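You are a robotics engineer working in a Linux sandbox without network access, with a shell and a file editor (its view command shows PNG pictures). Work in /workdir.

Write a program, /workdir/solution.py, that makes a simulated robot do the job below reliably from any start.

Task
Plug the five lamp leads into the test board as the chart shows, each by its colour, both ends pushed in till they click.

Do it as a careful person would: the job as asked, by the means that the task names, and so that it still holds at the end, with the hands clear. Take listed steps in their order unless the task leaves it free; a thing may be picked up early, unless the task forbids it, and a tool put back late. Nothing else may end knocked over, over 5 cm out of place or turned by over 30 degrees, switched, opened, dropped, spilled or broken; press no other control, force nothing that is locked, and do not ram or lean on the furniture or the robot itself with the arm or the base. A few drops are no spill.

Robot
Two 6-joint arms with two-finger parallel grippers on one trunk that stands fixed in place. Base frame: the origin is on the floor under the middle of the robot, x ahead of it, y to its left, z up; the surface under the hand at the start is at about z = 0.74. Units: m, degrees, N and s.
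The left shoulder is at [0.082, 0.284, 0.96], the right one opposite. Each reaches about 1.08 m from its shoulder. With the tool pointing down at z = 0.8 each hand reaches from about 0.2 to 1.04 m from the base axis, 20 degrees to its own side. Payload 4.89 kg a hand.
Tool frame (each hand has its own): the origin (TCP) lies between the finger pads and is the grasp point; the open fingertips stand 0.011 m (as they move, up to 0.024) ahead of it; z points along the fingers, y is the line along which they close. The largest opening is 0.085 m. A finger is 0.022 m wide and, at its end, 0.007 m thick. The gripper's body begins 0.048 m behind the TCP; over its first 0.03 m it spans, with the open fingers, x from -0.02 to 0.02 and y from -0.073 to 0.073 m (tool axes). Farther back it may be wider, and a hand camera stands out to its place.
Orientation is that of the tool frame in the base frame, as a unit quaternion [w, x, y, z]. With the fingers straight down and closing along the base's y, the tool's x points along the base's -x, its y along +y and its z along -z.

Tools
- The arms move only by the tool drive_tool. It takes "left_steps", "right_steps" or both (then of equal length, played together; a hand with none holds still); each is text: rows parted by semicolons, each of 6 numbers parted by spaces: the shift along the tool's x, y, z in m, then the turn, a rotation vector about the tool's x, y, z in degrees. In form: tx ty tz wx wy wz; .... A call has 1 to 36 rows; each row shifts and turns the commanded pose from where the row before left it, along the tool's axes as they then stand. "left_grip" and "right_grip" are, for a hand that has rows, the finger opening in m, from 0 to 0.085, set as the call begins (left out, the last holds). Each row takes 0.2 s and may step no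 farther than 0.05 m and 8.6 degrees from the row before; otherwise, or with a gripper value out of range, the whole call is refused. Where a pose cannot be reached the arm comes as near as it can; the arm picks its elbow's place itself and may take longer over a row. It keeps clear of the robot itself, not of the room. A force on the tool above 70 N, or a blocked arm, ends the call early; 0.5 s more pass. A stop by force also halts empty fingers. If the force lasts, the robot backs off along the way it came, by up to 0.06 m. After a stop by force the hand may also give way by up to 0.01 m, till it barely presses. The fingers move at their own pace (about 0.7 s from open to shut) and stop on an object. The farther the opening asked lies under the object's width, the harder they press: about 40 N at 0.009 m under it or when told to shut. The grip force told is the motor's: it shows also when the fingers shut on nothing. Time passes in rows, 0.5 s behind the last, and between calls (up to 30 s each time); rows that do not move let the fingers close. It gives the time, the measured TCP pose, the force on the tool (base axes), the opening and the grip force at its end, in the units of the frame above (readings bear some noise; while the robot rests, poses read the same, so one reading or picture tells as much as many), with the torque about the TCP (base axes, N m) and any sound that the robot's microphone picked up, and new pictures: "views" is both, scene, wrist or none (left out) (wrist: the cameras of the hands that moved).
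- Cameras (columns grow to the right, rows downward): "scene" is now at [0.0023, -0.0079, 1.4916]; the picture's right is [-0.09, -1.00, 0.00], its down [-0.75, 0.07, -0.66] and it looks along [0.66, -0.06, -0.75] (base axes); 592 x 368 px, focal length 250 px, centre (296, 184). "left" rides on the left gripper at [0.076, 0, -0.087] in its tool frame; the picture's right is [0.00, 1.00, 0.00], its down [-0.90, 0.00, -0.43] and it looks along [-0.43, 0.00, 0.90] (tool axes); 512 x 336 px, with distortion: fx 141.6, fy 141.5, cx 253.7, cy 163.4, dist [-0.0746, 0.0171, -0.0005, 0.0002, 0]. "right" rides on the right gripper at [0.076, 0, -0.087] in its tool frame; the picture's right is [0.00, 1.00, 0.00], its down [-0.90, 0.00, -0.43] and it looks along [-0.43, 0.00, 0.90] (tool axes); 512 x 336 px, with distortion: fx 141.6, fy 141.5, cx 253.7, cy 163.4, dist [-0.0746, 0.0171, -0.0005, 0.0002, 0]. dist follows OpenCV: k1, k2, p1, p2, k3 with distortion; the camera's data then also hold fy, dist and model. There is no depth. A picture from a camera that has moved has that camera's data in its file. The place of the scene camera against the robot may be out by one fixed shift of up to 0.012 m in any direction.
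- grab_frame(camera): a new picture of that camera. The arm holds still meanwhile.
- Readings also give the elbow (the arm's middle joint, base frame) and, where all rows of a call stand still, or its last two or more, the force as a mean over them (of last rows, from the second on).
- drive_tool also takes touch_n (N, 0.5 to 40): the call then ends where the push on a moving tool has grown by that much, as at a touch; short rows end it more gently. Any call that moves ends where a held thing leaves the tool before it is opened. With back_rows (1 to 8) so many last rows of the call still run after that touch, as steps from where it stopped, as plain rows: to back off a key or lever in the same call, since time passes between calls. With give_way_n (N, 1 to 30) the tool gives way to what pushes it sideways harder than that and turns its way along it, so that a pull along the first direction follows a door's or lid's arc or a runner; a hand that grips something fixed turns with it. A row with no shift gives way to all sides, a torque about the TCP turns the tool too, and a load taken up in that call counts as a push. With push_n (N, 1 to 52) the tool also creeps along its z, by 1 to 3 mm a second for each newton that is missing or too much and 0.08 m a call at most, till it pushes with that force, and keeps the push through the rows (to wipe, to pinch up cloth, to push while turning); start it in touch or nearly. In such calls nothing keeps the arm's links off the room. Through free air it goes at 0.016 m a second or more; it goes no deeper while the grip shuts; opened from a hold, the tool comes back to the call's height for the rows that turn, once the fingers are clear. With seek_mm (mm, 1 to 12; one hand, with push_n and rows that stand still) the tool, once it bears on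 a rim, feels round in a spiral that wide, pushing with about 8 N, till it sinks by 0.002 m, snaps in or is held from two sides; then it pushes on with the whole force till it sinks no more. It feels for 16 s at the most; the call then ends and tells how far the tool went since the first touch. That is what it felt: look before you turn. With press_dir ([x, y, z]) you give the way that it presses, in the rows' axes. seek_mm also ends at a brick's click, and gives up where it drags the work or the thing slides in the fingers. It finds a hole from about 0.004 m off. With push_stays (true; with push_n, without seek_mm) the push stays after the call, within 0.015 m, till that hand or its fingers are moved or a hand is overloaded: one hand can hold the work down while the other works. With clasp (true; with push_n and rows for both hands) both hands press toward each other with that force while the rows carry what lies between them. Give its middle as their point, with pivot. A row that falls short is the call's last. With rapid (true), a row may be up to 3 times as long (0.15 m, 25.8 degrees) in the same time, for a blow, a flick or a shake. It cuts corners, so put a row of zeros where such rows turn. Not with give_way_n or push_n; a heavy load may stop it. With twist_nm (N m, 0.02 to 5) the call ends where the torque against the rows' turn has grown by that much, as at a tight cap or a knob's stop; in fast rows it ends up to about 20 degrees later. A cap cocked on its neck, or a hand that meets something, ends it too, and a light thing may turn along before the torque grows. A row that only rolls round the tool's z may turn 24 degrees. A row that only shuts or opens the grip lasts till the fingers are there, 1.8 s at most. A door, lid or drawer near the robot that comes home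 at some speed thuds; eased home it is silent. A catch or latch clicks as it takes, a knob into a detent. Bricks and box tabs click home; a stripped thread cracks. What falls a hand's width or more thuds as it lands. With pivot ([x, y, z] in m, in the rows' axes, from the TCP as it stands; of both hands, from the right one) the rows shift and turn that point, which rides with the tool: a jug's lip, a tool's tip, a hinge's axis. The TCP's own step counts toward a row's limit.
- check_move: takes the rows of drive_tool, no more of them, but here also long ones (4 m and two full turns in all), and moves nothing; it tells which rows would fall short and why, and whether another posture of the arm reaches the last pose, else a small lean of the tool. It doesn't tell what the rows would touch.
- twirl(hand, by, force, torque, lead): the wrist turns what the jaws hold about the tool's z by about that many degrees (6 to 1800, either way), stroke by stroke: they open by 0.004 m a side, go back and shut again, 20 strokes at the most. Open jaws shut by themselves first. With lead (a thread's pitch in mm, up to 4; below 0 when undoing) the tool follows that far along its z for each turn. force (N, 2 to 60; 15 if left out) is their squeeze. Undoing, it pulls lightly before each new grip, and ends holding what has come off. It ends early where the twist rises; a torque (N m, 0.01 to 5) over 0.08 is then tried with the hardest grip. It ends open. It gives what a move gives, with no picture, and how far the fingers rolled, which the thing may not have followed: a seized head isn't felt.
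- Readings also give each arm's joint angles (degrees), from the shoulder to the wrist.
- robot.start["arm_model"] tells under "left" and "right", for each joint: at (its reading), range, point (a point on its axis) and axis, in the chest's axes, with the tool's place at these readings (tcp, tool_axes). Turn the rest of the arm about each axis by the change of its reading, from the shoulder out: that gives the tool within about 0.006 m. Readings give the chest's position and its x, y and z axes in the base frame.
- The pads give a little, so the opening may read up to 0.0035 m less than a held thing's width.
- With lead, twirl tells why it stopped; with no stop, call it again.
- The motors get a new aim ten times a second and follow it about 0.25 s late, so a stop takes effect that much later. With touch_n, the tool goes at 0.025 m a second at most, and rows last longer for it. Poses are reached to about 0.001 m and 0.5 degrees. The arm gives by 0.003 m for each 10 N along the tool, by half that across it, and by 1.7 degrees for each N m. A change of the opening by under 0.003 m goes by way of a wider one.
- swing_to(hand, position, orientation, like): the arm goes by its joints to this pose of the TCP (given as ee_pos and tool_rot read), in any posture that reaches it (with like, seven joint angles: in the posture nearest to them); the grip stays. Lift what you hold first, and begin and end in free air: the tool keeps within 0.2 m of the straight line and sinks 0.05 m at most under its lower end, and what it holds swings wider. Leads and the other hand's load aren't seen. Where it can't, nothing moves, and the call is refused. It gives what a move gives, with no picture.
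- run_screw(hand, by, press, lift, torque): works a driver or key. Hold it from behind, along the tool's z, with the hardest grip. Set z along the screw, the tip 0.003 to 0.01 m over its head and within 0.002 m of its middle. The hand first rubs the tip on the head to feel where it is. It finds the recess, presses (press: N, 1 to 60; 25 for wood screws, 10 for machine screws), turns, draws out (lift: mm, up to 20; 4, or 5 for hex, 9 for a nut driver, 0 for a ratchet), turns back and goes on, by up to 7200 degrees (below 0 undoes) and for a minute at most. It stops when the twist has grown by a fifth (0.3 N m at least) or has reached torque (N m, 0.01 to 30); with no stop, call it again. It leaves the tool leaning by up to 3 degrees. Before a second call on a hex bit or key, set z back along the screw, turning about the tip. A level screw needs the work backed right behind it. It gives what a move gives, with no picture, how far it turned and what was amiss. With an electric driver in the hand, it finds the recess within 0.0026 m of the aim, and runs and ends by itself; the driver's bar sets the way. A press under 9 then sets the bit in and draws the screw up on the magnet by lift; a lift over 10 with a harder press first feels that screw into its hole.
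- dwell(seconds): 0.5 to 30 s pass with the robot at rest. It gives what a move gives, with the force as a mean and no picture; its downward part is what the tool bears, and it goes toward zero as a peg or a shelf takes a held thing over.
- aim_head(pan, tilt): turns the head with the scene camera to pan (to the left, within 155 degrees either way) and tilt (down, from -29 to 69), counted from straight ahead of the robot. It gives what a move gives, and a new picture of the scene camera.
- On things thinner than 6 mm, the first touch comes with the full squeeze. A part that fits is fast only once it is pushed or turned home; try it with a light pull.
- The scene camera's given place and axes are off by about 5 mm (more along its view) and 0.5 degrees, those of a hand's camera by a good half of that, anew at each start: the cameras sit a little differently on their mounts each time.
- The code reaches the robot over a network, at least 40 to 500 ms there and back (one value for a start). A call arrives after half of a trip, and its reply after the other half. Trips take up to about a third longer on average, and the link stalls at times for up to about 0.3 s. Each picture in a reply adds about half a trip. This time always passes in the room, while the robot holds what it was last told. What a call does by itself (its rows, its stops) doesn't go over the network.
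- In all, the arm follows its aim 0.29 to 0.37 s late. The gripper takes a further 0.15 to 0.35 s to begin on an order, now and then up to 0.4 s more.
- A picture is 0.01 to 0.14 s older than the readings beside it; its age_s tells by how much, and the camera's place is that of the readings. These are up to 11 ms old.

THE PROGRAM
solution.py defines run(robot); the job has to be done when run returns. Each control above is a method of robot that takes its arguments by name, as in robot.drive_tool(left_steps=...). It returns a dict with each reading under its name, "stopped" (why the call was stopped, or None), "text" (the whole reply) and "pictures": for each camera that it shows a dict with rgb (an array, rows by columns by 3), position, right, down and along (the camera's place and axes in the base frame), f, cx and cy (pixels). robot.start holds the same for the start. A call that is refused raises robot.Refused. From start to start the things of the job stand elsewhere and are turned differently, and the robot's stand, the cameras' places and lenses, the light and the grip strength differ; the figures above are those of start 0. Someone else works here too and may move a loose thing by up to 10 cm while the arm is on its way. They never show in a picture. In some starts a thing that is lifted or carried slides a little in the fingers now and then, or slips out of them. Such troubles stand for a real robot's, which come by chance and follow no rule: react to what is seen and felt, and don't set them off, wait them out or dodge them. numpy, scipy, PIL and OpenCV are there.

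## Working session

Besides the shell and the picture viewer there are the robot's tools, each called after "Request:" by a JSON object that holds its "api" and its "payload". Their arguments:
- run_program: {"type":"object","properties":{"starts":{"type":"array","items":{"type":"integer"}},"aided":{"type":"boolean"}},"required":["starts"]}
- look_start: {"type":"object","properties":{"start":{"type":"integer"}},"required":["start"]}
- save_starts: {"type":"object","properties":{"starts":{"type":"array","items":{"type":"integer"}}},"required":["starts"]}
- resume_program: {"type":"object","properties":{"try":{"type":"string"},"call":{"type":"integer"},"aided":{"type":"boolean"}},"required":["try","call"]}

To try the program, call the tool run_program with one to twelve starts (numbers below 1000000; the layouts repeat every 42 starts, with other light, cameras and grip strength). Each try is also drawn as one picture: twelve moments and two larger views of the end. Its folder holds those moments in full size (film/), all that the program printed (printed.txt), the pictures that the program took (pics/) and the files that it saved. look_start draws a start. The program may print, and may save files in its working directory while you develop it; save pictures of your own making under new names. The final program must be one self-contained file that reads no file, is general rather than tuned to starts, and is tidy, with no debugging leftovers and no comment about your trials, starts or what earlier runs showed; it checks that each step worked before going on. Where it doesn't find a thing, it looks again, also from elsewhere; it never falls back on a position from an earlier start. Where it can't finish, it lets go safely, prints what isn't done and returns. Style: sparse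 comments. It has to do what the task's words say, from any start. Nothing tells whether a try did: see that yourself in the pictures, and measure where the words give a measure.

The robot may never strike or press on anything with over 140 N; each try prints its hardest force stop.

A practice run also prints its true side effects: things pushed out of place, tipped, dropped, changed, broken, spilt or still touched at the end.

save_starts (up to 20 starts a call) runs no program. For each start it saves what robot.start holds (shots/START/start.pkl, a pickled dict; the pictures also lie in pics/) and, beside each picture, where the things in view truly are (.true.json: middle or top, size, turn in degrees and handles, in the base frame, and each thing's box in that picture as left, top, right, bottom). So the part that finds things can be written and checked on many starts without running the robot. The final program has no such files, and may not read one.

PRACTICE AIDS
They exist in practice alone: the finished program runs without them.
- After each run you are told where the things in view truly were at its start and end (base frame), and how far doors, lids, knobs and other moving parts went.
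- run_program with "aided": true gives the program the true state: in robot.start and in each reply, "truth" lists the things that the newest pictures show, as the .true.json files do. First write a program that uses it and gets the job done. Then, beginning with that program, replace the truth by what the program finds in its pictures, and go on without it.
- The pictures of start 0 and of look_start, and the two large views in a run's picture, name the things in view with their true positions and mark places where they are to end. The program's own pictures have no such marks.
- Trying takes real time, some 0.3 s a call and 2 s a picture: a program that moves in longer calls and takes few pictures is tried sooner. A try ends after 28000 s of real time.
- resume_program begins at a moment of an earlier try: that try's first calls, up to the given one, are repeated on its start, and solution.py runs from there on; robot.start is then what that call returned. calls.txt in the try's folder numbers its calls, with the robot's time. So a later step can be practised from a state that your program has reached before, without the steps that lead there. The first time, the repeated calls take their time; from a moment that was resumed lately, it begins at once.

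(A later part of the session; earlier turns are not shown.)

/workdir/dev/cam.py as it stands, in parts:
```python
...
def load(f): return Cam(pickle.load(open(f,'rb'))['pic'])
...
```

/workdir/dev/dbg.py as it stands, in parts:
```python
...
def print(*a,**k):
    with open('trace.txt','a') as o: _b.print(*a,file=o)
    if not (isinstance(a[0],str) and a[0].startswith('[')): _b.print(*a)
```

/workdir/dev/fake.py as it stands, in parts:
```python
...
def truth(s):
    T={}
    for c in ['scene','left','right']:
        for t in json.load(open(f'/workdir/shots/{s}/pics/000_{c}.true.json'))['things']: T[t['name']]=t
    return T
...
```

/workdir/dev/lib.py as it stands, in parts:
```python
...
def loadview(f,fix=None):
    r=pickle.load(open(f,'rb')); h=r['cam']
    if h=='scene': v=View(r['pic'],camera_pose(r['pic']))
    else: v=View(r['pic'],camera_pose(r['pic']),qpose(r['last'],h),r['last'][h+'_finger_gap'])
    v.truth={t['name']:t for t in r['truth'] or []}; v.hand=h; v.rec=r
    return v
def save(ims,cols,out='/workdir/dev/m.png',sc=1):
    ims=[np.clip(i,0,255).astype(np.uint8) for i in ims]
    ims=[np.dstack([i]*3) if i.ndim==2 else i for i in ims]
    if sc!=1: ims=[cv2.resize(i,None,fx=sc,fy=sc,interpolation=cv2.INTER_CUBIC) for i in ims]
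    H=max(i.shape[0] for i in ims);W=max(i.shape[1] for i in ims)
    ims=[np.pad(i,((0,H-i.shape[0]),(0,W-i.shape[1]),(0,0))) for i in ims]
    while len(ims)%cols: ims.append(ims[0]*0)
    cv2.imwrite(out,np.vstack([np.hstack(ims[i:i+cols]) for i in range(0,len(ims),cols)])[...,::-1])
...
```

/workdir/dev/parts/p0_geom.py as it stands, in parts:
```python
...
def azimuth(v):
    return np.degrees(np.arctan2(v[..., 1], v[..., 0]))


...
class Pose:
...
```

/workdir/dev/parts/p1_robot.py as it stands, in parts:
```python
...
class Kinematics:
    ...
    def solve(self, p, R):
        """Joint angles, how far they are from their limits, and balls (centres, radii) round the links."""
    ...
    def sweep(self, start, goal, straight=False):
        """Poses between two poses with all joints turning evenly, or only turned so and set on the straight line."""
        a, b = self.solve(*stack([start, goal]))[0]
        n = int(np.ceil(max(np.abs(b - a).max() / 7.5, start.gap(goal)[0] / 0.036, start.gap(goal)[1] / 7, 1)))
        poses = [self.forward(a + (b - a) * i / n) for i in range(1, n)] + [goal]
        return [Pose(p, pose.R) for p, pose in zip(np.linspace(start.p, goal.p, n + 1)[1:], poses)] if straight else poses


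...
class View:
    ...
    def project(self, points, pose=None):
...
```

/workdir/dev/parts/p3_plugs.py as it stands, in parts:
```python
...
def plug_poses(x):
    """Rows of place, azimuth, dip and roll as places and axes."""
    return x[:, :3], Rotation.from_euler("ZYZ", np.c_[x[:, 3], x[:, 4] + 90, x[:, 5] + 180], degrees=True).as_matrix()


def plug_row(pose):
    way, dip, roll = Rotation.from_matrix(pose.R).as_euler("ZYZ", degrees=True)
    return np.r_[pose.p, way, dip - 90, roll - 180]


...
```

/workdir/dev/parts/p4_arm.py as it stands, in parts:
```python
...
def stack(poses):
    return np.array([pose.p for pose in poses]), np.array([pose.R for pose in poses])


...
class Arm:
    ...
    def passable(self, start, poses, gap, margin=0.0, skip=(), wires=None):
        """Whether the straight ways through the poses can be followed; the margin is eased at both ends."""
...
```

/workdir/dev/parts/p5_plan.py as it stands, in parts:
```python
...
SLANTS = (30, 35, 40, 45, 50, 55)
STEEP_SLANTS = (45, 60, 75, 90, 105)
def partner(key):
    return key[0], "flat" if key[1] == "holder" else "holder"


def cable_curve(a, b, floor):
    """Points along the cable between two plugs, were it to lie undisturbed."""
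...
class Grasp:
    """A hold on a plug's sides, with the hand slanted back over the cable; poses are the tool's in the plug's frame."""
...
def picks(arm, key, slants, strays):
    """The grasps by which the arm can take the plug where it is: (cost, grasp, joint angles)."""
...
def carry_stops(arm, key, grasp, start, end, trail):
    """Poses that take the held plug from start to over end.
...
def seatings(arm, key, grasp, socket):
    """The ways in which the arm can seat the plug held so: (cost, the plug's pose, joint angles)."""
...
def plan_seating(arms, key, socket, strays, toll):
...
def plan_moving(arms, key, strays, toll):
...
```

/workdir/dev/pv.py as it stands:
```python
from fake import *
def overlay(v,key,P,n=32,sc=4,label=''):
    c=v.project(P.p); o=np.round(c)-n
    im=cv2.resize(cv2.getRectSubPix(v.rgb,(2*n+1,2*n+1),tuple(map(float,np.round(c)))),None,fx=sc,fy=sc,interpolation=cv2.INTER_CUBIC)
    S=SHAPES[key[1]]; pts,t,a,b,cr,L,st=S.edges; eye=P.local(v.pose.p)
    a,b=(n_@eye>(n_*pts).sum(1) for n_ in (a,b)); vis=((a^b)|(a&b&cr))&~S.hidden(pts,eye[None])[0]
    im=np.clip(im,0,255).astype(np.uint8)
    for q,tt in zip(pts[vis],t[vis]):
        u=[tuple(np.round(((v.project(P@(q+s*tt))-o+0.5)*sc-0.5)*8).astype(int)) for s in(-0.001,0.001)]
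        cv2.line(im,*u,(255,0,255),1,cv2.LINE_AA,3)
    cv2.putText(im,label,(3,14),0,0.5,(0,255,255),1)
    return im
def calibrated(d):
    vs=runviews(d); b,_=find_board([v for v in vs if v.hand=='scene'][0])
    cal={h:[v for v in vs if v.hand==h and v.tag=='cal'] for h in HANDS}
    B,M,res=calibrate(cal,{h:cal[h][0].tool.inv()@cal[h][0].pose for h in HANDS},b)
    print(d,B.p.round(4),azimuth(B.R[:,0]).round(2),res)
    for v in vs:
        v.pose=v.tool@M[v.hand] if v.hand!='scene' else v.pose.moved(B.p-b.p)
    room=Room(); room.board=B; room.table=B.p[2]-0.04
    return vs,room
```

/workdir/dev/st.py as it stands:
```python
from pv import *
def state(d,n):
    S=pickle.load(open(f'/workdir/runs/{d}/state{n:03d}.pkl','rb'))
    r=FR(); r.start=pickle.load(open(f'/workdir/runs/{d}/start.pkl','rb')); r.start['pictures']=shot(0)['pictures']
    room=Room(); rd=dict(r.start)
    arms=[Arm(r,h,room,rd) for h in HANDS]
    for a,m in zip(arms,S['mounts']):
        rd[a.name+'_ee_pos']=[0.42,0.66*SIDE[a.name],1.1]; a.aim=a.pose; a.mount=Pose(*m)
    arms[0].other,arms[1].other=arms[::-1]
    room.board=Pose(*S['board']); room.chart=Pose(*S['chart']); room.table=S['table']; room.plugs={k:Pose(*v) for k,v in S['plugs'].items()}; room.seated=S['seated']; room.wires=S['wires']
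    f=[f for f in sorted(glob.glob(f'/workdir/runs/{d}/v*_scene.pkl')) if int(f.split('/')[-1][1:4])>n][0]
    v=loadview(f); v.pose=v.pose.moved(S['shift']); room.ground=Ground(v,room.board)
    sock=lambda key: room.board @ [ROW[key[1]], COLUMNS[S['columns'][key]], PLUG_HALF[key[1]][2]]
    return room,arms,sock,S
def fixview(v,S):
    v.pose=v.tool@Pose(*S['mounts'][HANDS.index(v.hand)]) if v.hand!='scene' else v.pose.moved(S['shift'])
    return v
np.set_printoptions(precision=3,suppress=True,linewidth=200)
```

```bash
cd /workdir/dev; cat > tl.py <<'E'
import sys,glob,pickle,numpy as np
# timeline of true plug places near the board
for d in sys.argv[1:]:
    print('==',d); last={}
    for f in sorted(glob.glob(f'/workdir/runs/{d}/v*.pkl'),key=lambda f:int(f.split('/')[-1][1:].split('_')[0])):
        r=pickle.load(open(f,'rb'))
        for t in r['truth'] or []:
            if 'plug' in t['name']:
                c=np.array(t['centre']); p=last.get(t['name'])
                if p is not None and 0.78<p[0][2]<0.795 and np.abs(c-p[0]).max()>0.0012:
                    print(t['name'],p[1],p[0],'->',f.split('/')[-1],r['tag'],c)
                last[t['name']]=(c,f.split('/')[-1])
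E
python tl.py 014_start14 014_start39 014_start5 014_start0 013_start20; python -c "
import pickle
r=pickle.load(open('/workdir/runs/014_start39/v283_right.pkl','rb')) if 0 else None
import glob
f=sorted(glob.glob('/workdir/runs/014_start39/v*.pkl'))[-1]
for t in pickle.load(open(f,'rb'))['truth'][:4]: print(t)"
```

```text
== 014_start14
red banded flat plug v286_left.pkl [0.536 0.02  0.787] -> v293_scene.pkl scene [0.537 0.02  0.79 ]
== 014_start39
red banded flat plug v223_left.pkl [ 0.536 -0.03   0.787] -> v230_scene.pkl scene [ 0.537 -0.03   0.79 ]
== 014_start5
green banded flat plug v064_left.pkl [ 0.717 -0.212  0.789] -> v069_scene.pkl scene [ 0.644 -0.129  0.757]
black banded flat plug v097_right.pkl [ 0.76  -0.147  0.792] -> v110_right.pkl black_flat [ 0.734 -0.139  0.826]
yellow banded flat plug v838_left.pkl [0.736 0.04  0.787] -> v852_scene.pkl scene [0.736 0.043 0.79 ]
== 014_start0
== 013_start20
black holder plug v754_right.pkl [ 0.741 -0.101  0.787] -> v761_scene.pkl scene [ 0.739 -0.101  0.787]
{'name': 'red lamp lead', 'centre': [0.622, 0.017, 0.835], 'corners': [[0.672, 0.044, 0.831], [0.641, 0.09, 0.817], [0.537, -0.029, 0.814], [0.54, -0.031, 0.824]], 'top_z': 0.843}
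{'name': 'red holder plug', 'centre': [0.641, 0.09, 0.787], 'size': [0.019, 0.019, 0.036], 'yaw': -45.0, 'tilt': 3, 'foot_top_z': [0.769, 0.806]}
{'name': 'red banded flat plug', 'centre': [0.537, -0.03, 0.79], 'size': [0.022, 0.015, 0.034], 'yaw': -90.0, 'tilt': 3, 'foot_top_z': [0.773, 0.808]}
{'name': 'yellow lamp lead', 'centre': [0.589, 0.064, 0.864], 'corners': [[0.642, 0.032, 0.821], [0.554, 0.106, 0.866], [0.535, 0.089, 0.832], [0.63, 0.027, 0.861]], 'top_z': 0.9}
```

```bash
cd /workdir/runs; cut -c1-200 014_start5/trace.txt | grep -v -E "\] (hover|gap)" | head -70
```

```text
[51 154 204 50] PLAN black flat at [-0.118  0.377 -0.033] [169.   0.  -0.] err [ 0.1 -0.1 -0.7] left roll 0 slant 35 cam 1 c0 lean 180 trail 120.0 SEAT
[64 195 289 51] in hand ('black', 'flat') 0.489 [ 0.0009  0.     -0.0007] 12.734
Setback: the black flat plug has slid too far in the fingers.
[95 284 427 79] PLAN black flat at [-0.017 -0.063  0.013] [-126.    1. -257.] err [-0.1  0.4 -0.3] right roll 270 slant 55 cam 1 c8 lean -90 trail -110.0 SEAT
[110 338 540 80] in hand ('black', 'flat') 0.713 [ 0.      0.0018 -0.    ] 4.812
[113 348 562 80] push snap [-0.0003  0.0028  0.0004] : it sank and bears again, or is held fro
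[123 374 601 92] PLAN black holder at [ 0.002 -0.225 -0.022] [-103.   17.   -0.] err [-0.2 -0.3 -1. ] right roll -15 slant 35 cam 1 c0 lean -75 trail None SEAT
[134 409 647 93] in hand ('black', 'holder') 0.579 [-0.0001  0.     -0.0002] 0.275
[137 416 658 93] push snap [ 0.0005 -0.0007 -0.0003] : it sank and bears again, or is held fro
[145 435 686 102] PLAN red flat at [-0.102 -0.271 -0.033] [-170.    0. -360.] err [-0.1 -0.2 -1.2] right roll 0 slant 35 cam 1 c0 lean 180 trail -110.0 SEAT
[158 473 751 103] in hand ('red', 'flat') 0.626 [-0.001  -0.      0.0001] 4.088
[161 481 769 103] push snap [ 0.0001  0.0002 -0.0017] : it sank and bears again, or is held fro
[169 500 799 111] PLAN red holder at [-0.045 -0.195 -0.022] [-126.   34.   -0.] err [-0.3  0.1 -0.5] right roll 0 slant 45 cam 1 c0 lean 150 trail None SEAT
[182 557 904 113] in hand ('red', 'holder') 0.717 [0.0005 0.     0.0003] 1.249
[185 565 924 113] push snap [-0.0008  0.0003 -0.0008] : it sank and bears again, or is held fro
[242 736 1147 168] PLAN green holder at [-0.129  0.158 -0.026] [ 122.   21. -360.] err [ 0.3  0.8 -0.9] left roll -15 slant 75 cam 1 c0 lean -160 trail 199.994 MOVE [ 0.13  0.38 -0.01]
[263 791 1223 177] PLAN green flat at [-0.125  0.294 -0.028] [-171.    0. -319.] err [ 0.2 -1.  -0.9] left roll 0 slant 35 cam 1 c8 lean 180 trail 110.0 SEAT
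Setback: the grip on the green flat plug is 26 mm wide.
[276 827 1261 186] PLAN green flat at [-0.125  0.295 -0.031] [-169.   -0. -346.] err [ 3.7 -0.7 -0.8] left roll 0 slant 40 cam 1 c4 lean 180 trail 110.0 SEAT
Setback: the grip on the green flat plug is 27 mm wide.
[293 877 1313 202] PLAN yellow holder at [ 0.239  0.302 -0.03 ] [9. 1. 0.] err [ 0.2 -0.3 -0.3] left roll 0 slant 60 cam 1 c0 lean 160 trail 159.994 MOVE [ 0.13  0.3  -0.01]
[317 955 1410 212] PLAN yellow flat at [-0.126  0.4   -0.033] [158.  -0.  -0.] err [-0.  -0.4 -0.6] left roll 0 slant 35 cam 1 c0 lean 180 trail 100.0 SEAT
[330 994 1464 213] in hand ('yellow', 'flat') 0.63 [-0.0005  0.      0.0003] 1.406
[333 1002 1479 213] push snap [-0.0006 -0.0002 -0.0012]  it sank and bears again, or is held from
[341 1019 1502 222] PLAN yellow holder at [ 0.002  0.308 -0.021] [128.  39.   0.] err [-0.   0.1  0.7] left roll 0 slant 75 cam 1 c0 lean -80 trail 280.0 MOVE [-0.08  0.32 -0.01]
[360 1074 1576 230] PLAN yellow holder at [-0.056  0.294 -0.022] [ 111.   36. -360.] err [ 1.1 -0.4  0.1] left roll 0 slant 75 cam 1 c0 lean -80 trail 280.0 MOVE [-0.08  0.32 -0.01]
Setback: no way to take the blue lead.
Setback: no way to take the blue lead.
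Setback: no way to take the blue lead.
[415 1230 1752 274] PLAN yellow holder at [-0.056  0.296 -0.023] [106.  29.   0.] err [ 0.1 -0.  -0.6] left roll 0 slant 75 cam 1 c0 lean -80 trail 280.0 MOVE [-0.08  0.32 -0.01]
[434 1284 1825 282] PLAN yellow holder at [-0.06   0.298 -0.024] [105.  25.   0.] err [-0.7 -0.1 -0.7] left roll 0 slant 75 cam 1 c0 lean -80 trail 280.0 MOVE [-0.08  0.32 -0.01]
[453 1336 1902 292] PLAN yellow holder at [-0.059  0.295 -0.024] [104.  31.   0.] err [ 0.5  0.5 -0.7] left roll 0 slant 75 cam 1 c0 lean -80 trail 280.0 MOVE [-0.08  0.32 -0.01]
[472 1392 1974 300] PLAN green flat at [-0.123  0.292 -0.03 ] [-172.    1. -345.] err [ 2.5 -0.2 -0.5] left roll 0 slant 45 cam 1 c4 lean 180 trail 120.0 SEAT
Setback: the grip on the green flat plug is 27 mm wide.
[485 1426 2012 308] PLAN green flat at [-0.123  0.291 -0.03 ] [-171.    1. -345.] err [ 3.4 -0.5 -0.4] left roll 0 slant 50 cam 1 c4 lean 180 trail 120.0 SEAT
Setback: the grip on the green flat plug is 27 mm wide.
[498 1459 2048 315] PLAN green flat at [-0.123  0.292 -0.032] [-172.    2. -356.] err [ 5.1 -1.1 -0.4] left roll 0 slant 55 cam 1 c0 lean 180 trail 120.0 SEAT
Setback: the grip on the green flat plug is 27 mm wide.
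Setback: no way to take the blue lead.
Setback: no way to take the blue lead.
Setback: no way to take the blue lead.
[547 1595 2201 358] PLAN yellow holder at [-0.063  0.297 -0.024] [ 105.   26. -360.] err [-0.8  0.4 -0.4] left roll 0 slant 75 cam 1 c0 lean -80 trail 280.0 MOVE [-0.08  0.32 -0.01]
[576 1676 2309 372] PLAN yellow holder at [-0.096  0.254 -0.025] [155.  24.   0.] err [ 0.2  0.4 -0.9] left roll 0 slant 75 cam 1 c0 lean -80 trail 280.0 MOVE [-0.08  0.32 -0.01]
[595 1726 2385 379] PLAN yellow holder at [-0.061  0.291 -0.026] [101.  18.   0.] err [ 0.1  0.9 -0. ] left roll 0 slant 75 cam 1 c0 lean -80 trail 280.0 MOVE [-0.08  0.32 -0.01]
[614 1780 2453 385] PLAN green flat at [-0.12   0.282 -0.031] [ 174.    8. -360.] err [ 0.7  0.4 -1.3] left roll 0 slant 30 cam 1 c0 lean 180 trail 120.0 SEAT
[627 1817 2509 385] in hand ('green', 'flat') 0.646 [-0.0001  0.     -0.001 ] 4.839
[630 1825 2522 385] push snap [-0.0001 -0.0001 -0.0007]  it sank and bears again, or is held from
[642 1847 2552 390] PLAN green holder at [-0.046  0.228 -0.026] [155.  16.   0.] err [-1.2  2.6 -1.2] left roll 0 slant 90 cam 1 c0 lean -70 trail 290.0 MOVE [-0.12  0.26 -0.01]
[661 1903 2637 395] PLAN green holder at [-0.093  0.242 -0.023] [147.  31.   0.] err [-0.4  0.1 -0.7] left roll 0 slant 75 cam 1 c0 lean -70 trail 290.0 MOVE [-0.11  0.26 -0.01]
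[680 1960 2715 399] PLAN green holder at [-0.101  0.246 -0.023] [140.  31.   0.] err [-0.1  0.1 -0.4] left roll 0 slant 75 cam 1 c0 lean -70 trail 290.0 MOVE [-0.11  0.26 -0.01]
Setback: no way to take the blue lead.
Setback: no way to take the blue lead.
Setback: no way to take the blue lead.
[735 2105 2887 423] PLAN green holder at [-0.105  0.248 -0.023] [137.  31.   0.] err [-0.1  0.9 -0.5] left roll 0 slant 75 cam 1 c0 lean -70 trail 290.0 MOVE [-0.11  0.26 -0.01]
[754 2162 2967 428] PLAN green holder at [-0.105  0.249 -0.023] [136.  31.   0.] err [-0.3  0.1 -0.4] left roll 0 slant 75 cam 1 c0 lean -70 trail 290.0 MOVE [-0.11  0.26 -0.01]
[773 2220 3040 432] PLAN green holder at [-0.105  0.25  -0.023] [133.  31.   0.] err [-0.1  0.1 -0.8] left roll 0 slant 75 cam 1 c0 lean -70 trail 290.0 MOVE [-0.11  0.26 -0.01]
[794 2281 3128 438] PLAN yellow holder at [ 0.091  0.275 -0.029] [31. 11.  0.] err [ 0.8  0.5 -1.8] left roll 0 slant 75 cam 1 c0 lean -100 trail 260.0 MOVE [-0.01  0.32 -0.01]
[813 2336 3208 442] PLAN yellow holder at [-0.007  0.308 -0.027] [71. 14.  0.] err [-0.3 -0.1 -0.5] left roll 0 slant 75 cam 1 c0 lean -90 trail 270.0 MOVE [-0.04  0.33 -0.01]
[836 2399 3300 451] PLAN yellow holder at [-0.031  0.286 -0.026] [-86. -22.   0.] err [  0.7  -0.8 -11.7] left roll 0 slant 75 cam 1 c0 lean -100 trail 260.0 MOVE [-0.01  0.32 -0.01]
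Setback: no way to take the blue lead.
Setback: no way to take the blue lead.
Setback: no way to take the blue lead.
[892 2552 3490 479] PLAN green holder at [-0.076  0.241 -0.026] [151.  21.   0.] err [0.2 0.5 0.4] left roll 0 slant 75 cam 1 c0 lean -70 trail 290.0 MOVE [-0.11  0.26 -0.01]
[911 2612 3590 483] PLAN green holder at [-0.108  0.251 -0.023] [120.  32.   0.] err [ 0.9 -0.5 -0.6] left roll 0 slant 75 cam 1 c0 lean -70 trail 290.0 MOVE [-0.11  0.26 -0.01]
Not plugged in: yellow holder plug, green holder plug, blue flat plug, blue holder plug.
real 3661 cpu 484
```

View /workdir/runs/014_start5/film.png

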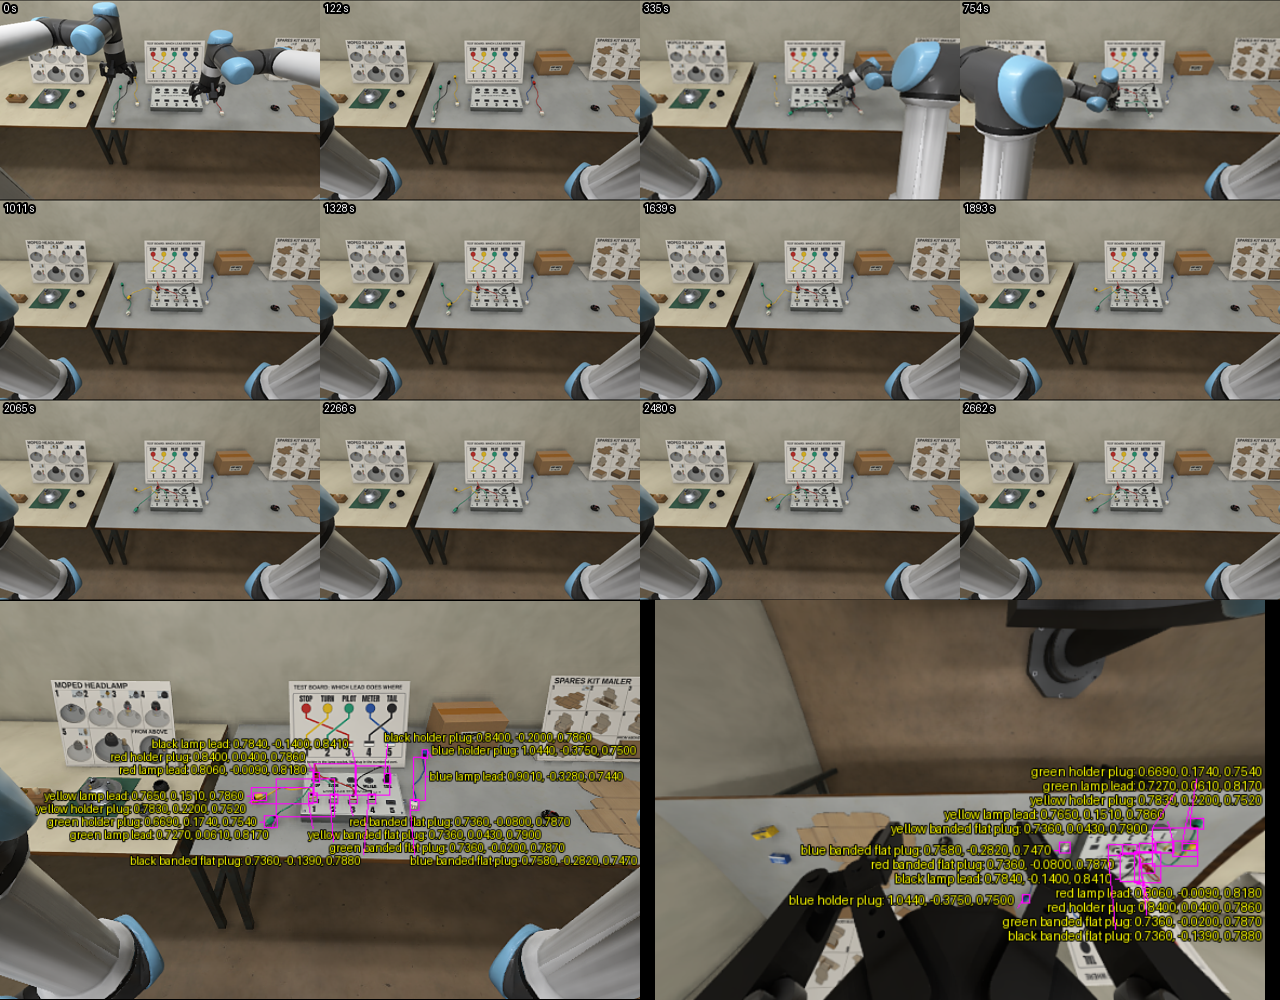

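```bash
cd /workdir/runs; sed -n '211,229p' 014_start39/log.txt | cut -c1-250; sed -n '276,292p' 014_start14/log.txt | cut -c1-250
```

```text
211 yellow_holder drive_tool {'left_grip': 0.0} left rows 5 t 629.8 [0.6031, 0.2669, 0.7737] F [0.4, -0.4, 0.3] gap 0.0205/30.7 J [14.6, 41.2, 0.0, 93.3, 110.0, 120.4, 131.6]  
212 yellow_holder drive_tool {} left rows 5 t 631.5 [0.6054, 0.2641, 0.8178] F [0.4, -0.2, -0.1] gap 0.0205/30.4 J [14.7, 37.6, 0.0, 91.6, 104.6, 120.3, 131.8]  
213 yellow_holder drive_tool {'touch_n': 9} left rows 14 t 639.2 [0.581, 0.2024, 0.9776] F [0.7, 0.5, -0.3] gap 0.0205/30.4 J [8.9, 12.2, 0.0, 101.1, 112.9, 90.0, 78.2]  
214 yellow_holder drive_tool {'touch_n': 9} left rows 8 t 643.7 [0.6224, 0.1218, 0.977] F [0.1, -0.7, -0.4] gap 0.0205/30.0 J [15.8, 21.6, 0.0, 88.7, 109.8, 90.1, 37.1]  
215 yellow_holder drive_tool {'touch_n': 9} left rows 8 t 647.8 [0.6317, 0.0419, 0.9765] F [1.2, -0.4, 0.1] gap 0.0205/31.2 J [22.2, 27.9, 0.0, 79.4, 107.0, 89.9, -4.4]  
216 yellow_holder drive_tool {'touch_n': 9} left rows 8 t 654.0 [0.6557, 0.0292, 0.8477] F [0.2, -0.6, 0.5] gap 0.0205/30.5 J [18.7, 57.0, 0.0, 46.3, 69.7, 79.3, 15.3]  
217 yellow_holder grab_frame {'camera': 'left'}
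218 yellow_holder drive_tool {'touch_n': 12} left rows 3 t 656.3 [0.6573, 0.0299, 0.8333] F [1.0, -0.7, -0.7] gap 0.0205/30.8 J [18.3, 61.4, 0.0, 40.6, 64.1, 78.5, 14.1]  
219 yellow_holder drive_tool {'touch_n': 12} left rows 4 t 657.8 [0.6582, 0.0298, 0.8232] F [-1.1, 0.3, 0.9] gap 0.0205/30.4 J [18.3, 62.0, 0.0, 40.9, 65.0, 78.5, 14.1]  
220 yellow_holder drive_tool {'push_n': 20, 'seek_mm': 5, 'press_dir': [-0.6317172062301284, 1.8070340380949473e-19, 0.7751989237304201]} left rows 2 t 661.5 [0.6588, 0.0302, 0.8089] F [-2.0, 0.7, 1.1] gap 0.0205/30.9 J [18.1, 63.8, 0.0, 39.8, 64.4, 
221 yellow_holder drive_tool {'push_n': 35, 'seek_mm': 1, 'press_dir': [-0.6317172062301284, 1.8070340380949473e-19, 0.7751989237304201]} left rows 2 t 678.8 [0.6588, 0.0301, 0.8088] F [-3.3, 3.0, 7.8] gap 0.0201/30.8 J [18.1, 63.9, 0.0, 39.6, 64.3, 
222 yellow_holder drive_tool {} left rows 8 t 681.1 [0.6554, 0.0298, 0.8466] F [-0.1, -0.1, -0.8] gap 0.0201/31.1 J [18.6, 56.9, 0.0, 46.7, 70.1, 79.1, 15.6]  
223 yellow_holder grab_frame {'camera': 'left'}
224 yellow_holder drive_tool {'touch_n': 12} left rows 3 t 683.4 [0.6567, 0.0298, 0.8341] F [0.0, -0.5, -0.1] gap 0.0201/30.8 J [18.5, 58.1, 0.0, 46.3, 70.2, 79.0, 15.4]  
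225 yellow_holder drive_tool {'touch_n': 12} left rows 4 t 684.9 [0.6576, 0.03, 0.8256] F [-0.6, 0.4, 0.5] gap 0.0201/31.4 J [18.5, 58.7, 0.0, 46.5, 70.9, 79.1, 15.4]  
226 yellow_holder drive_tool {'push_n': 20, 'seek_mm': 9, 'press_dir': [-0.5881633091784233, 4.2225409529685716e-20, 0.8087421849614911]} left rows 2 t 688.9 [0.6575, 0.0299, 0.8073] F [-2.1, -1.6, 1.3] gap 0.0201/30.6 J [18.3, 61.3, 0.0, 44.5, 69.4,
227 yellow_holder drive_tool {'left_grip': 0.031} left rows 4 t 695.2 [0.6581, 0.0302, 0.8074] F [-1.1, -0.2, 1.5] gap 0.0313/0.0 J [18.3, 61.4, 0.0, 44.2, 69.2, 78.6, 15.2]  
228 yellow_holder drive_tool {} left rows 6 t 697.1 [0.6896, 0.0311, 0.8538] F [-12.6, 1.1, -2.1] gap 0.0308/0.1 J [17.6, 66.9, 0.0, 26.5, 56.2, 78.9, 14.4]  
229 scene drive_tool {'left_grip': 0.085} left rows 21 t 702.1 [0.4201, 0.6568, 1.0951] F [-1.1, 0.3, 0.1] gap 0.0849/0.1 J [-51.5, -11.0, 0.0, 106.9, 96.1, 89.8, -51.6]  
276 yellow_holder drive_tool {'left_grip': 0.0} left rows 5 t 895.4 [0.5896, 0.3157, 0.7698] F [0.2, 0.4, -0.3] gap 0.0196/28.7 J [11.4, 42.2, 0.0, 93.7, 104.6, 124.3, -43.3]  
277 yellow_holder drive_tool {} left rows 5 t 897.4 [0.5903, 0.3166, 0.8123] F [0.2, 0.6, 0.0] gap 0.0196/28.6 J [11.3, 38.3, 0.0, 92.9, 99.9, 124.3, -43.4]  
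278 yellow_holder drive_tool {'touch_n': 9} left rows 15 t 905.5 [0.5739, 0.2544, 0.976] F [0.4, 0.0, 1.0] gap 0.0196/28.2 J [3.5, 8.9, 0.0, 105.5, 114.4, 90.0, -103.3]  
279 yellow_holder drive_tool {'touch_n': 9} left rows 8 t 910.4 [0.6191, 0.1756, 0.9751] F [0.9, -0.3, -0.4] gap 0.0196/28.6 J [10.9, 18.2, 0.0, 93.7, 111.6, 90.0, -144.9]  
280 yellow_holder drive_tool {'touch_n': 9} left rows 36 t 918.6 [0.6238, 0.142, 0.9753] F [-0.7, 0.3, -0.4] gap 0.019/28.7 J [14.0, 20.5, 0.0, 90.4, 110.8, 90.2, -11.7]  
281 yellow_holder drive_tool {'touch_n': 9} left rows 36 t 926.8 [0.6296, 0.1082, 0.9753] F [0.4, 0.1, 0.1] gap 0.019/28.5 J [16.7, 23.2, 0.0, 86.7, 109.7, 89.8, 121.4]  
282 yellow_holder drive_tool {'touch_n': 9} left rows 15 t 930.7 [0.6322, 0.0953, 0.975] F [0.0, 0.0, -0.5] gap 0.019/29.0 J [17.8, 24.3, 0.0, 85.0, 109.1, 89.9, 173.1]  
283 yellow_holder drive_tool {'touch_n': 9} left rows 36 t 938.9 [0.6417, 0.0911, 0.9239] F [-0.3, 0.5, 0.4] gap 0.019/29.0 J [15.4, 34.8, 0.0, 74.1, 93.9, 83.1, 40.6]  
284 yellow_holder drive_tool {'touch_n': 9} left rows 36 t 947.1 [0.6501, 0.0867, 0.8725] F [0.2, 0.0, 1.0] gap 0.019/28.8 J [13.0, 46.5, 0.0, 62.2, 79.0, 76.1, -92.3]  
285 yellow_holder drive_tool {'touch_n': 9} left rows 19 t 951.9 [0.6546, 0.0845, 0.8469] F [0.6, 0.7, 0.4] gap 0.0196/29.2 J [11.9, 52.6, 0.0, 56.2, 72.1, 72.7, -158.1]  
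286 yellow_holder grab_frame {'camera': 'left'}
287 yellow_holder drive_tool {'touch_n': 12} left rows 3 t 954.6 [0.653, 0.0843, 0.8348] F [0.0, 0.4, 0.0] gap 0.0196/28.7 J [12.4, 50.6, 0.0, 61.0, 79.1, 74.2, -156.8]  
288 yellow_holder drive_tool {'touch_n': 12} left rows 4 t 956.4 [0.6541, 0.0844, 0.8259] F [0.2, 0.7, 1.1] gap 0.0189/29.2 J [12.4, 51.3, 0.0, 61.2, 79.8, 74.2, -156.9]  
289 yellow_holder drive_tool {'push_n': 20, 'seek_mm': 5, 'press_dir': [0.5791678736712764, -5.553067063183786e-17, 0.8152083010538428]} left rows 2 t 961.1 [0.656, 0.0845, 0.8097] F [-0.5, 0.0, 1.9] gap 0.0189/28.7 J [12.0, 53.1, 0.0, 60.5, 79.7, 73
290 yellow_holder drive_tool {'left_grip': 0.031} left rows 4 t 963.3 [0.6558, 0.0845, 0.81] F [-1.7, -0.5, 2.7] gap 0.0306/0.0 J [12.0, 53.1, 0.0, 60.5, 79.6, 73.2, -157.0]  
291 yellow_holder drive_tool {} left rows 5 t 965.2 [0.6875, 0.0937, 0.8555] F [-10.6, -2.3, -1.2] gap 0.0306/0.1 J [10.9, 55.4, 0.0, 49.2, 69.6, 73.8, -158.3]  
292 scene drive_tool {'left_grip': 0.085} left rows 23 t 970.9 [0.4206, 0.6595, 1.1002] F [0.4, -0.3, -0.2] gap 0.0852/0.0 J [-51.5, -10.5, 0.0, 105.6, 94.9, 90.2, -51.4]  
```

```bash
cd /workdir/dev; cat > vv.py <<'E'
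from lib import *
# vv.py cols scale run:n,n,n run:n ...
ims=[]; sc=float(sys.argv[2])
for a in sys.argv[3:]:
    d,ns=a.split(':')
    for n in ns.split(','):
        v=loadview(glob.glob(f'/workdir/runs/{d}/v{int(n):03d}_*.pkl')[0]); im=v.rgb
        if v.hand=='scene':
            S=pickle.load(open(sorted(glob.glob(f'/workdir/runs/{d}/state*.pkl'))[0],'rb')); c=v.project(S['board'][0]).astype(int)
            im=cv2.resize(np.pad(im,((200,200),(200,200),(0,0)))[c[1]+200-75:c[1]+200+60,c[0]+200-88:c[0]+200+88],None,fx=2,fy=2,interpolation=cv2.INTER_CUBIC)
        else: im=im[:270,80:432]
        im=cv2.resize(np.clip(im,0,255).astype(np.uint8),None,fx=sc,fy=sc,interpolation=cv2.INTER_CUBIC); cv2.putText(im,d[4:]+' '+n+' '+v.rec['tag'],(4,16),0,0.5,(255,0,255),2); ims.append(im)
save(ims,int(sys.argv[1]))
E
python vv.py 3 1.2 014_start39:217,223,283 014_start14:286,293,343 014_start5:263,265,276
```

```text
(no output)
```

View /workdir/dev/m.png

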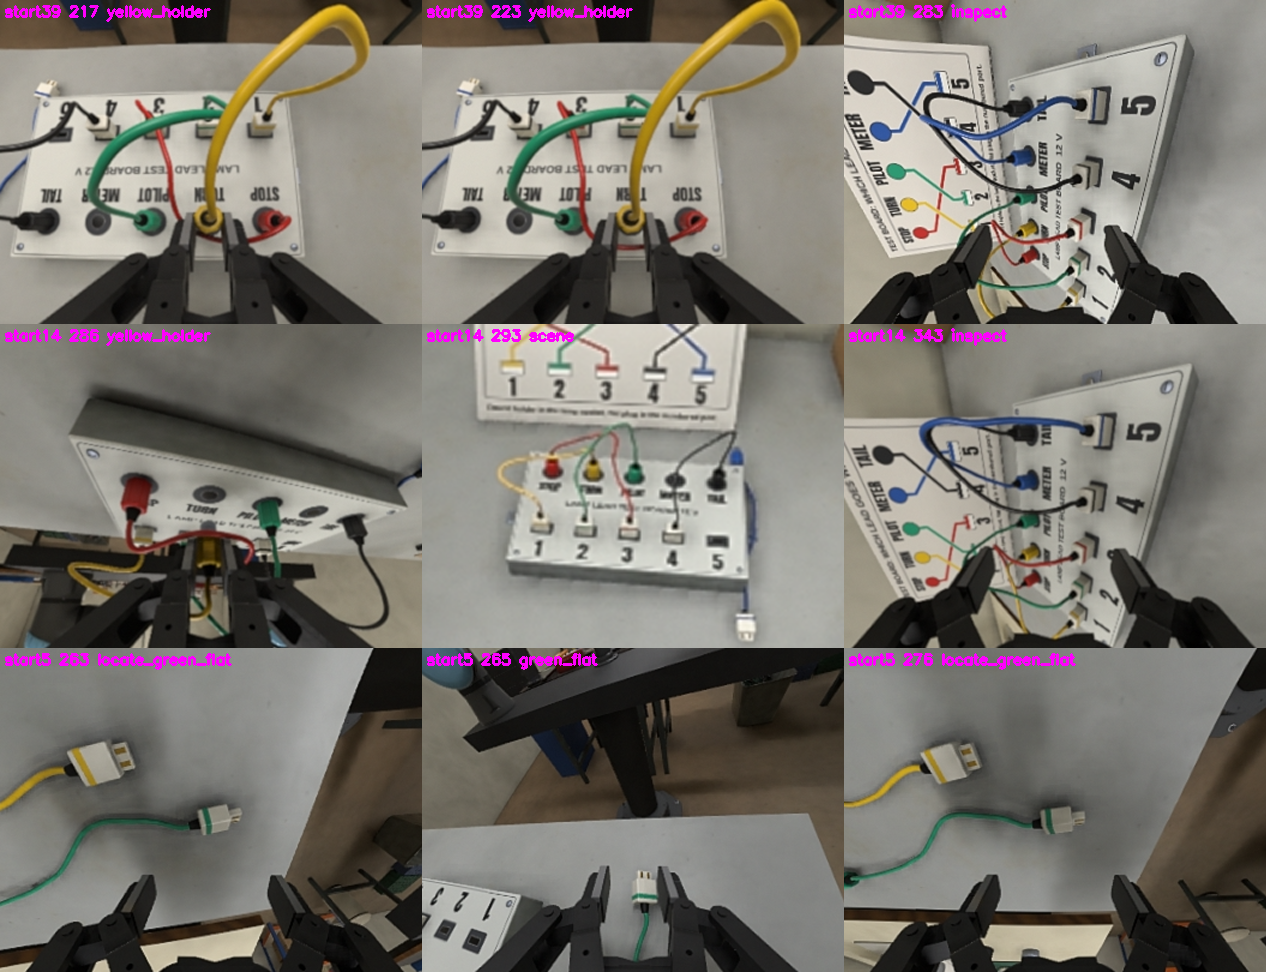

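```bash
cd /workdir/dev; ls ../runs/014_start5 | grep state | tr '\n' ' '; cat > t20.py <<'E'
from st import *
d='014_start5'
for n in (261,263,274,276):
    v=loadview(glob.glob(f'/workdir/runs/{d}/v{n:03d}_*.pkl')[0]); print(n,v.truth['green banded flat plug'])
def why(n,key,slants=SLANTS):
    room,arms,sock,S=state(d,n)
    print('---',n,key,(room.plugs[key].p-room.board.p),plug_row(room.plugs[key])[3:],'partner',room.plugs[partner(key)].p-room.board.p)
    for arm in arms:
        for sl in (SLANTS,STEEP_SLANTS):
            pk=picks(arm,key,sl,np.zeros((0,3))); print(arm.name,len(pk),sorted({(g.slant,g.camera) for c,g,_ in pk}))
        for sl in SLANTS:
          for cam in (1,-1):
            g=Grasp(key[1],0,sl,cam,0,0,0.008)
            print('   seat',sl,cam,[(int(azimuth(-(s[1]@g.held).R[:,2])),int(s[0])) for s in sorted(seatings(arm,key,g,sock(key)),key=lambda s:s[0])])
why(352,('yellow','holder'))
why(352,('blue','flat'))
E
grep -E "^(26[0-9]|27[0-9]) .*'green', 'flat'" ../runs/014_start5/fits.txt
```

```text
state035.pkl state067.pkl state115.pkl state139.pkl state163.pkl state187.pkl state257.pkl state270.pkl state283.pkl state311.pkl state335.pkl state354.pkl state373.pkl state385.pkl state397.pkl state409.pkl state428.pkl state447.pkl state466.pkl state479.pkl state492.pkl state505.pkl state517.pkl state529.pkl state541.pkl state560.pkl state589.pkl state608.pkl state632.pkl state655.pkl state674.pkl state693.pkl state705.pkl state717.pkl state729.pkl state748.pkl state767.pkl state786.pkl state807.pkl state826.pkl state850.pkl state862.pkl state874.pkl state886.pkl state905.pkl 261 locate_green_flat ('green', 'flat') n5280 [-0.1241  0.294  -0.0297] [-168.    0. -341.] [0.68]
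263 locate_green_flat ('green', 'flat') n1626 [-0.1249  0.2944 -0.0276] [-171.    0. -319.] [0.68 0.77]
274 locate_green_flat ('green', 'flat') n5550 [-0.1248  0.2947 -0.0306] [-169.   -0. -346.] [0.73]
276 locate_green_flat ('green', 'flat') n1476 [-0.1248  0.2947 -0.0306] [-169.   -0. -346.] [0.73 0.52]
```

```bash
cd /workdir/dev; sed -i "s/why(352,('yellow','holder'))/why(335,('yellow','holder'))/; s/why(352,('blue','flat'))/why(385,('blue','flat'))/" t20.py; python t20.py
```

```text
261 {'name': 'green banded flat plug', 'centre': [0.651, 0.213, 0.753], 'size': [0.022, 0.015, 0.034], 'yaw': 99.0, 'tilt': 90, 'foot_top_z': [0.74, 0.765]}
263 {'name': 'green banded flat plug', 'centre': [0.651, 0.213, 0.753], 'size': [0.022, 0.015, 0.034], 'yaw': 99.0, 'tilt': 90, 'foot_top_z': [0.74, 0.765]}
274 {'name': 'green banded flat plug', 'centre': [0.651, 0.214, 0.753], 'size': [0.022, 0.015, 0.034], 'yaw': 99.0, 'tilt': 90, 'foot_top_z': [0.74, 0.765]}
276 {'name': 'green banded flat plug', 'centre': [0.651, 0.214, 0.753], 'size': [0.022, 0.015, 0.034], 'yaw': 99.0, 'tilt': 90, 'foot_top_z': [0.74, 0.765]}
--- 335 ('yellow', 'holder') [-0.098  0.332 -0.028] [100.   0.   0.] partner [-0.044  0.12   0.012]
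left 35 [(30, 1), (35, 1), (40, -1), (40, 1), (45, -1), (45, 1), (50, -1), (50, 1), (55, -1), (55, 1)]
left 72 [(45, -1), (45, 1), (60, -1), (60, 1), (75, -1), (75, 1), (90, -1), (90, 1), (105, -1), (105, 1)]
   seat 30 1 [(-120, 14), (-135, 18), (74, 23), (-150, 31), (89, 31), (-165, 36), (104, 40), (179, 44), (119, 51), (164, 55), (134, 65), (149, 70)]
   seat 30 -1 [(-120, 13), (-135, 17), (74, 23), (-150, 31), (89, 31), (-165, 37), (104, 40), (179, 45), (119, 51), (134, 66), (149, 77)]
   seat 35 1 [(-120, 15), (-135, 17), (74, 20), (89, 27), (-150, 28), (-165, 33), (104, 36), (179, 37), (119, 45), (164, 46), (134, 55), (149, 62)]
   seat 35 -1 [(-120, 13), (-135, 15), (74, 20), (89, 27), (-150, 29), (-165, 33), (104, 36), (179, 38), (119, 45), (134, 56), (149, 69)]
   seat 40 1 [(74, 21), (-135, 23), (89, 28), (-150, 31), (104, 36), (-165, 37), (179, 37), (164, 43), (119, 44), (134, 52), (149, 60)]
   seat 40 -1 [(-135, 20), (74, 21), (89, 28), (-150, 32), (-165, 35), (104, 36), (179, 36), (119, 43), (134, 51), (149, 65)]
   seat 45 1 [(74, 23), (89, 28), (-135, 31), (104, 37), (179, 39), (-165, 40), (164, 42)]
   seat 45 -1 [(74, 23), (-135, 28), (89, 28), (-150, 35), (104, 37), (179, 37), (-165, 38)]
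   seat 50 1 [(74, 24), (89, 29), (179, 40)]
   seat 50 -1 [(74, 24), (89, 29), (-135, 36), (179, 38), (-150, 39), (-165, 41)]
   seat 55 1 []
   seat 55 -1 [(179, 39)]
right 35 [(30, 1), (35, 1), (40, -1), (40, 1), (45, -1), (45, 1), (50, -1), (50, 1), (55, -1), (55, 1)]
right 44 [(45, -1), (45, 1), (60, -1), (60, 1), (75, -1), (75, 1), (90, -1), (90, 1), (105, -1), (105, 1)]
   seat 30 1 [(-90, 5), (-75, 5), (-60, 8), (-120, 10), (-105, 10), (-135, 18), (-150, 30), (-165, 36), (179, 44), (119, 52), (164, 55), (134, 65), (149, 71)]
   seat 30 -1 [(-90, 5), (-75, 5), (-60, 8), (-120, 9), (-105, 10), (-135, 17), (-150, 34), (179, 46), (119, 52), (164, 55), (134, 65), (149, 71)]
   seat 35 1 [(-90, 3), (-75, 3), (-105, 7), (-120, 7), (-60, 9), (-135, 17), (-150, 28), (-165, 33), (179, 37), (119, 45), (164, 46), (134, 56), (149, 63)]
   seat 35 -1 [(-90, 3), (-75, 3), (-120, 6), (-105, 7), (-60, 9), (-135, 16), (-150, 33), (179, 38), (119, 45), (164, 46), (134, 55), (149, 63)]
   seat 40 1 [(-75, 5), (-90, 7), (-105, 16), (-120, 17), (-135, 22), (-150, 31), (-165, 36), (179, 37), (164, 43), (119, 45), (134, 52), (149, 61)]
   seat 40 -1 [(-75, 5), (-90, 7), (-120, 16), (-105, 16), (-135, 20), (-150, 36), (179, 37), (164, 41), (119, 44), (134, 50), (149, 58)]
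   seat 45 1 [(-75, 7), (-90, 15), (-135, 30), (-120, 31), (-105, 33), (179, 39), (-165, 40), (164, 42)]
   seat 45 -1 [(-75, 7), (-90, 15), (-135, 28), (-120, 30), (-105, 33), (179, 38), (164, 39), (-150, 40)]
   seat 50 1 [(-75, 10), (-90, 23), (179, 40), (-105, 43)]
   seat 50 -1 [(-75, 10), (-90, 23), (-135, 36), (164, 38), (179, 39), (-120, 40), (-105, 43), (-150, 44)]
   seat 55 1 []
   seat 55 -1 [(-75, 12), (-90, 31), (179, 40), (-120, 47), (-105, 49)]
--- 385 ('blue', 'flat') [-0.018 -0.203 -0.033] [ 161.561   -0.01  -359.952] partner [ 0.26  -0.292 -0.031]
left 0 []
left 0 []
   seat 30 1 [(179, 2)]
   seat 30 -1 [(179, 2)]
   seat 35 1 [(179, 0)]
   seat 35 -1 [(179, 1)]
   seat 40 1 [(179, 2)]
   seat 40 -1 [(179, 3)]
   seat 45 1 [(179, 4)]
   seat 45 -1 [(179, 5)]
   seat 50 1 [(179, 6)]
   seat 50 -1 [(179, 7)]
   seat 55 1 [(179, 8)]
   seat 55 -1 [(179, 9)]
right 8 [(45, -1), (45, 1), (50, -1), (50, 1), (55, -1), (55, 1)]
right 24 [(45, -1), (45, 1), (60, -1), (60, 1), (75, -1), (75, 1), (90, -1), (90, 1), (105, -1), (105, 1)]
   seat 30 1 [(179, 2)]
   seat 30 -1 [(0, 36)]
   seat 35 1 [(179, 0)]
   seat 35 -1 []
   seat 40 1 [(179, 2)]
   seat 40 -1 []
   seat 45 1 [(179, 4)]
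   seat 45 -1 []
   seat 50 1 [(179, 6)]
   seat 50 -1 []
   seat 55 1 [(179, 8)]
   seat 55 -1 []
```

```bash
cd /workdir/dev; cat > why.py <<'E'
from st import *
import st,lib
def why(d,n,key,rel=None,row=None,fn='seat',verbose=3):
    room,arms,sock,S=state(d,n)
    if rel is not None:
        p,R=plug_poses(np.r_[room.board.p+rel,row][None]); room.plugs[key]=Pose(p[0],R[0]); room.wires[key[0]]=cable_curve(room.plugs[key],room.plugs[partner(key)],room.table)
    g=lib.__dict__; fw=g['first_workable']
    def spy(key,options,start=None):
        print(len(options),'options'); cnt=collections.Counter()
        for i,(c,arm,grasp,end,trail,seat) in enumerate(sorted(options,key=lambda o:o[0])[:300]):
            stops=carry_stops(arm,key,grasp,start or room.plugs[key]@grasp.taken,end,trail)
            j,sp,_,_=arm.kinematics.solve(*stack(stops))
            if sp.min()<=2: r='reach %s'%np.flatnonzero(sp<=2)
            else:
                legs=[arm.kinematics.sweep(a,b,straight=True) for a,b in zip(stops,stops[1:])]
                r='ok' if arm.passable(stops[0],sum(legs,[]),grasp.width,0.008,[key,partner(key)]) else 'blocked %s'%[k for k,l in enumerate(legs) if not arm.passable(stops[k],l,grasp.width,0.0,[key,partner(key)])]
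            cnt[arm.name,r]+=1
            if i<verbose: print(round(c,1),arm.name,grasp.slant,grasp.camera,trail,r); print(np.c_[stack(stops)[0],j,sp].round(2))
        print(cnt)
        return fw(key,options,start)
    g['first_workable']=spy
    t=time.time()
    r=plan_seating(arms,key,sock(key),np.zeros((0,3)),lambda a,g:0) if fn=='seat' else plan_moving(arms,key,np.zeros((0,3)),lambda a,g:0)
    g['first_workable']=fw
    print(r and (r.arm.name,r.grasp.slant,r.grasp.camera,r.trail,azimuth(-r.end.R[:,2])))
if __name__=='__main__':
    why('014_start5',335,('yellow','holder'),[0.002,0.308,-0.021],[128,39,0],verbose=2)
    why('014_start5',632,('green','holder'),[-0.046,0.228,-0.026],[155,16,0],verbose=2)
    why('014_start5',385,('blue','flat'),verbose=1)
E
python why.py
```

```text
166 options
18.9 right 35 1 None reach [1 2]
[[   0.78    0.22    0.82   28.24   70.69   31.47  116.34   68.41   60.57   17.47]
 [   0.76    0.16    0.98   30.85   72.1     0.     72.1    90.    134.41  -14.  ]
 [   0.82    0.07    0.98   24.36   72.      0.     72.     90.   -176.02  -14.  ]
 [   0.82   -0.02    0.98   18.68   57.41   28.27   85.67   90.   -125.65   14.27]
 [   0.84   -0.03    0.85    8.11   55.65   58.88  120.18   55.4   -80.12   33.4 ]]
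19.8 right 35 1 None reach [1 2]
[[   0.78    0.22    0.82   28.24   70.69   31.47  116.34   68.41   60.57   17.47]
 [   0.76    0.16    0.98   30.85   72.1     0.     72.1    90.    134.41  -14.  ]
 [   0.82    0.07    0.98   24.42   72.      0.     72.     90.   -176.54  -14.  ]
 [   0.82   -0.02    0.98   18.76   57.95   27.22   85.17   90.   -126.71   13.22]
 [   0.84   -0.03    0.85    8.08   60.93   45.55  101.67   55.29  -98.42   31.55]]
Counter({('right', 'reach [1 2]'): 88, ('left', 'reach [3]'): 78})
None
82 options
33.0 left 40 1 None reach [3]
[[   0.75    0.15    0.82   10.82   68.95   26.94   59.81   88.69  -23.18   12.94]
 [   0.74    0.1     0.98   14.88   37.44   64.18  101.62   90.    -78.55   50.18]
 [   0.81    0.03    0.98   18.45   54.44   33.9    88.35   90.   -129.52   19.9 ]
 [   0.83   -0.06    0.98   23.38   72.09    0.     72.09   90.   -179.13  -14.  ]
 [   0.84   -0.06    0.85   13.42   68.53   33.21  100.42   50.02  -92.06   19.21]]
33.9 left 40 1 None reach [3]
[[   0.74    0.14    0.82   13.66   66.86   30.87   64.25   96.31   -9.44   16.87]
 [   0.74    0.1     0.98   14.9    37.27   64.46  101.73   90.    -77.96   50.46]
 [   0.81    0.03    0.98   18.43   54.35   34.08   88.43   90.   -129.26   20.08]
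 [   0.83   -0.06    0.98   23.38   72.09    0.     72.09   90.   -179.13  -14.  ]
 [   0.84   -0.06    0.85   13.42   68.53   33.21  100.42   50.02  -92.06   19.21]]
Counter({('left', 'reach [3]'): 63, ('right', 'ok'): 11, ('right', 'reach [2]'): 8})
('right', 50, -1, None, np.float64(-75.00591317456501))
33 options
16.6 right 55 1 -100.0 reach [1 2]
[[  0.77  -0.29   0.81  -3.06  62.37  41.09  69.41  81.28  12.72  27.09]
 [  0.93  -0.34   1.01  -3.3   64.25   9.57  73.81  90.    14.53  -4.43]
 [  0.98  -0.35   1.03  -4.14  68.78   0.    68.78  90.    13.69 -14.  ]
 [  0.68  -0.38   1.03  -8.71  17.79  85.59 103.38  90.    91.29  68.  ]
 [  0.68  -0.38   0.97  -8.71  20.23  91.45 111.68  90.    91.29  68.  ]
 [  0.71  -0.23   0.87   4.91  33.22  88.88 122.1   90.   104.91  68.  ]
 [  0.72  -0.2    0.85  10.37  43.41 115.66 213.63  98.48   5.99  48.34]]
Counter({('right', 'reach [1 2]'): 33})
None
```

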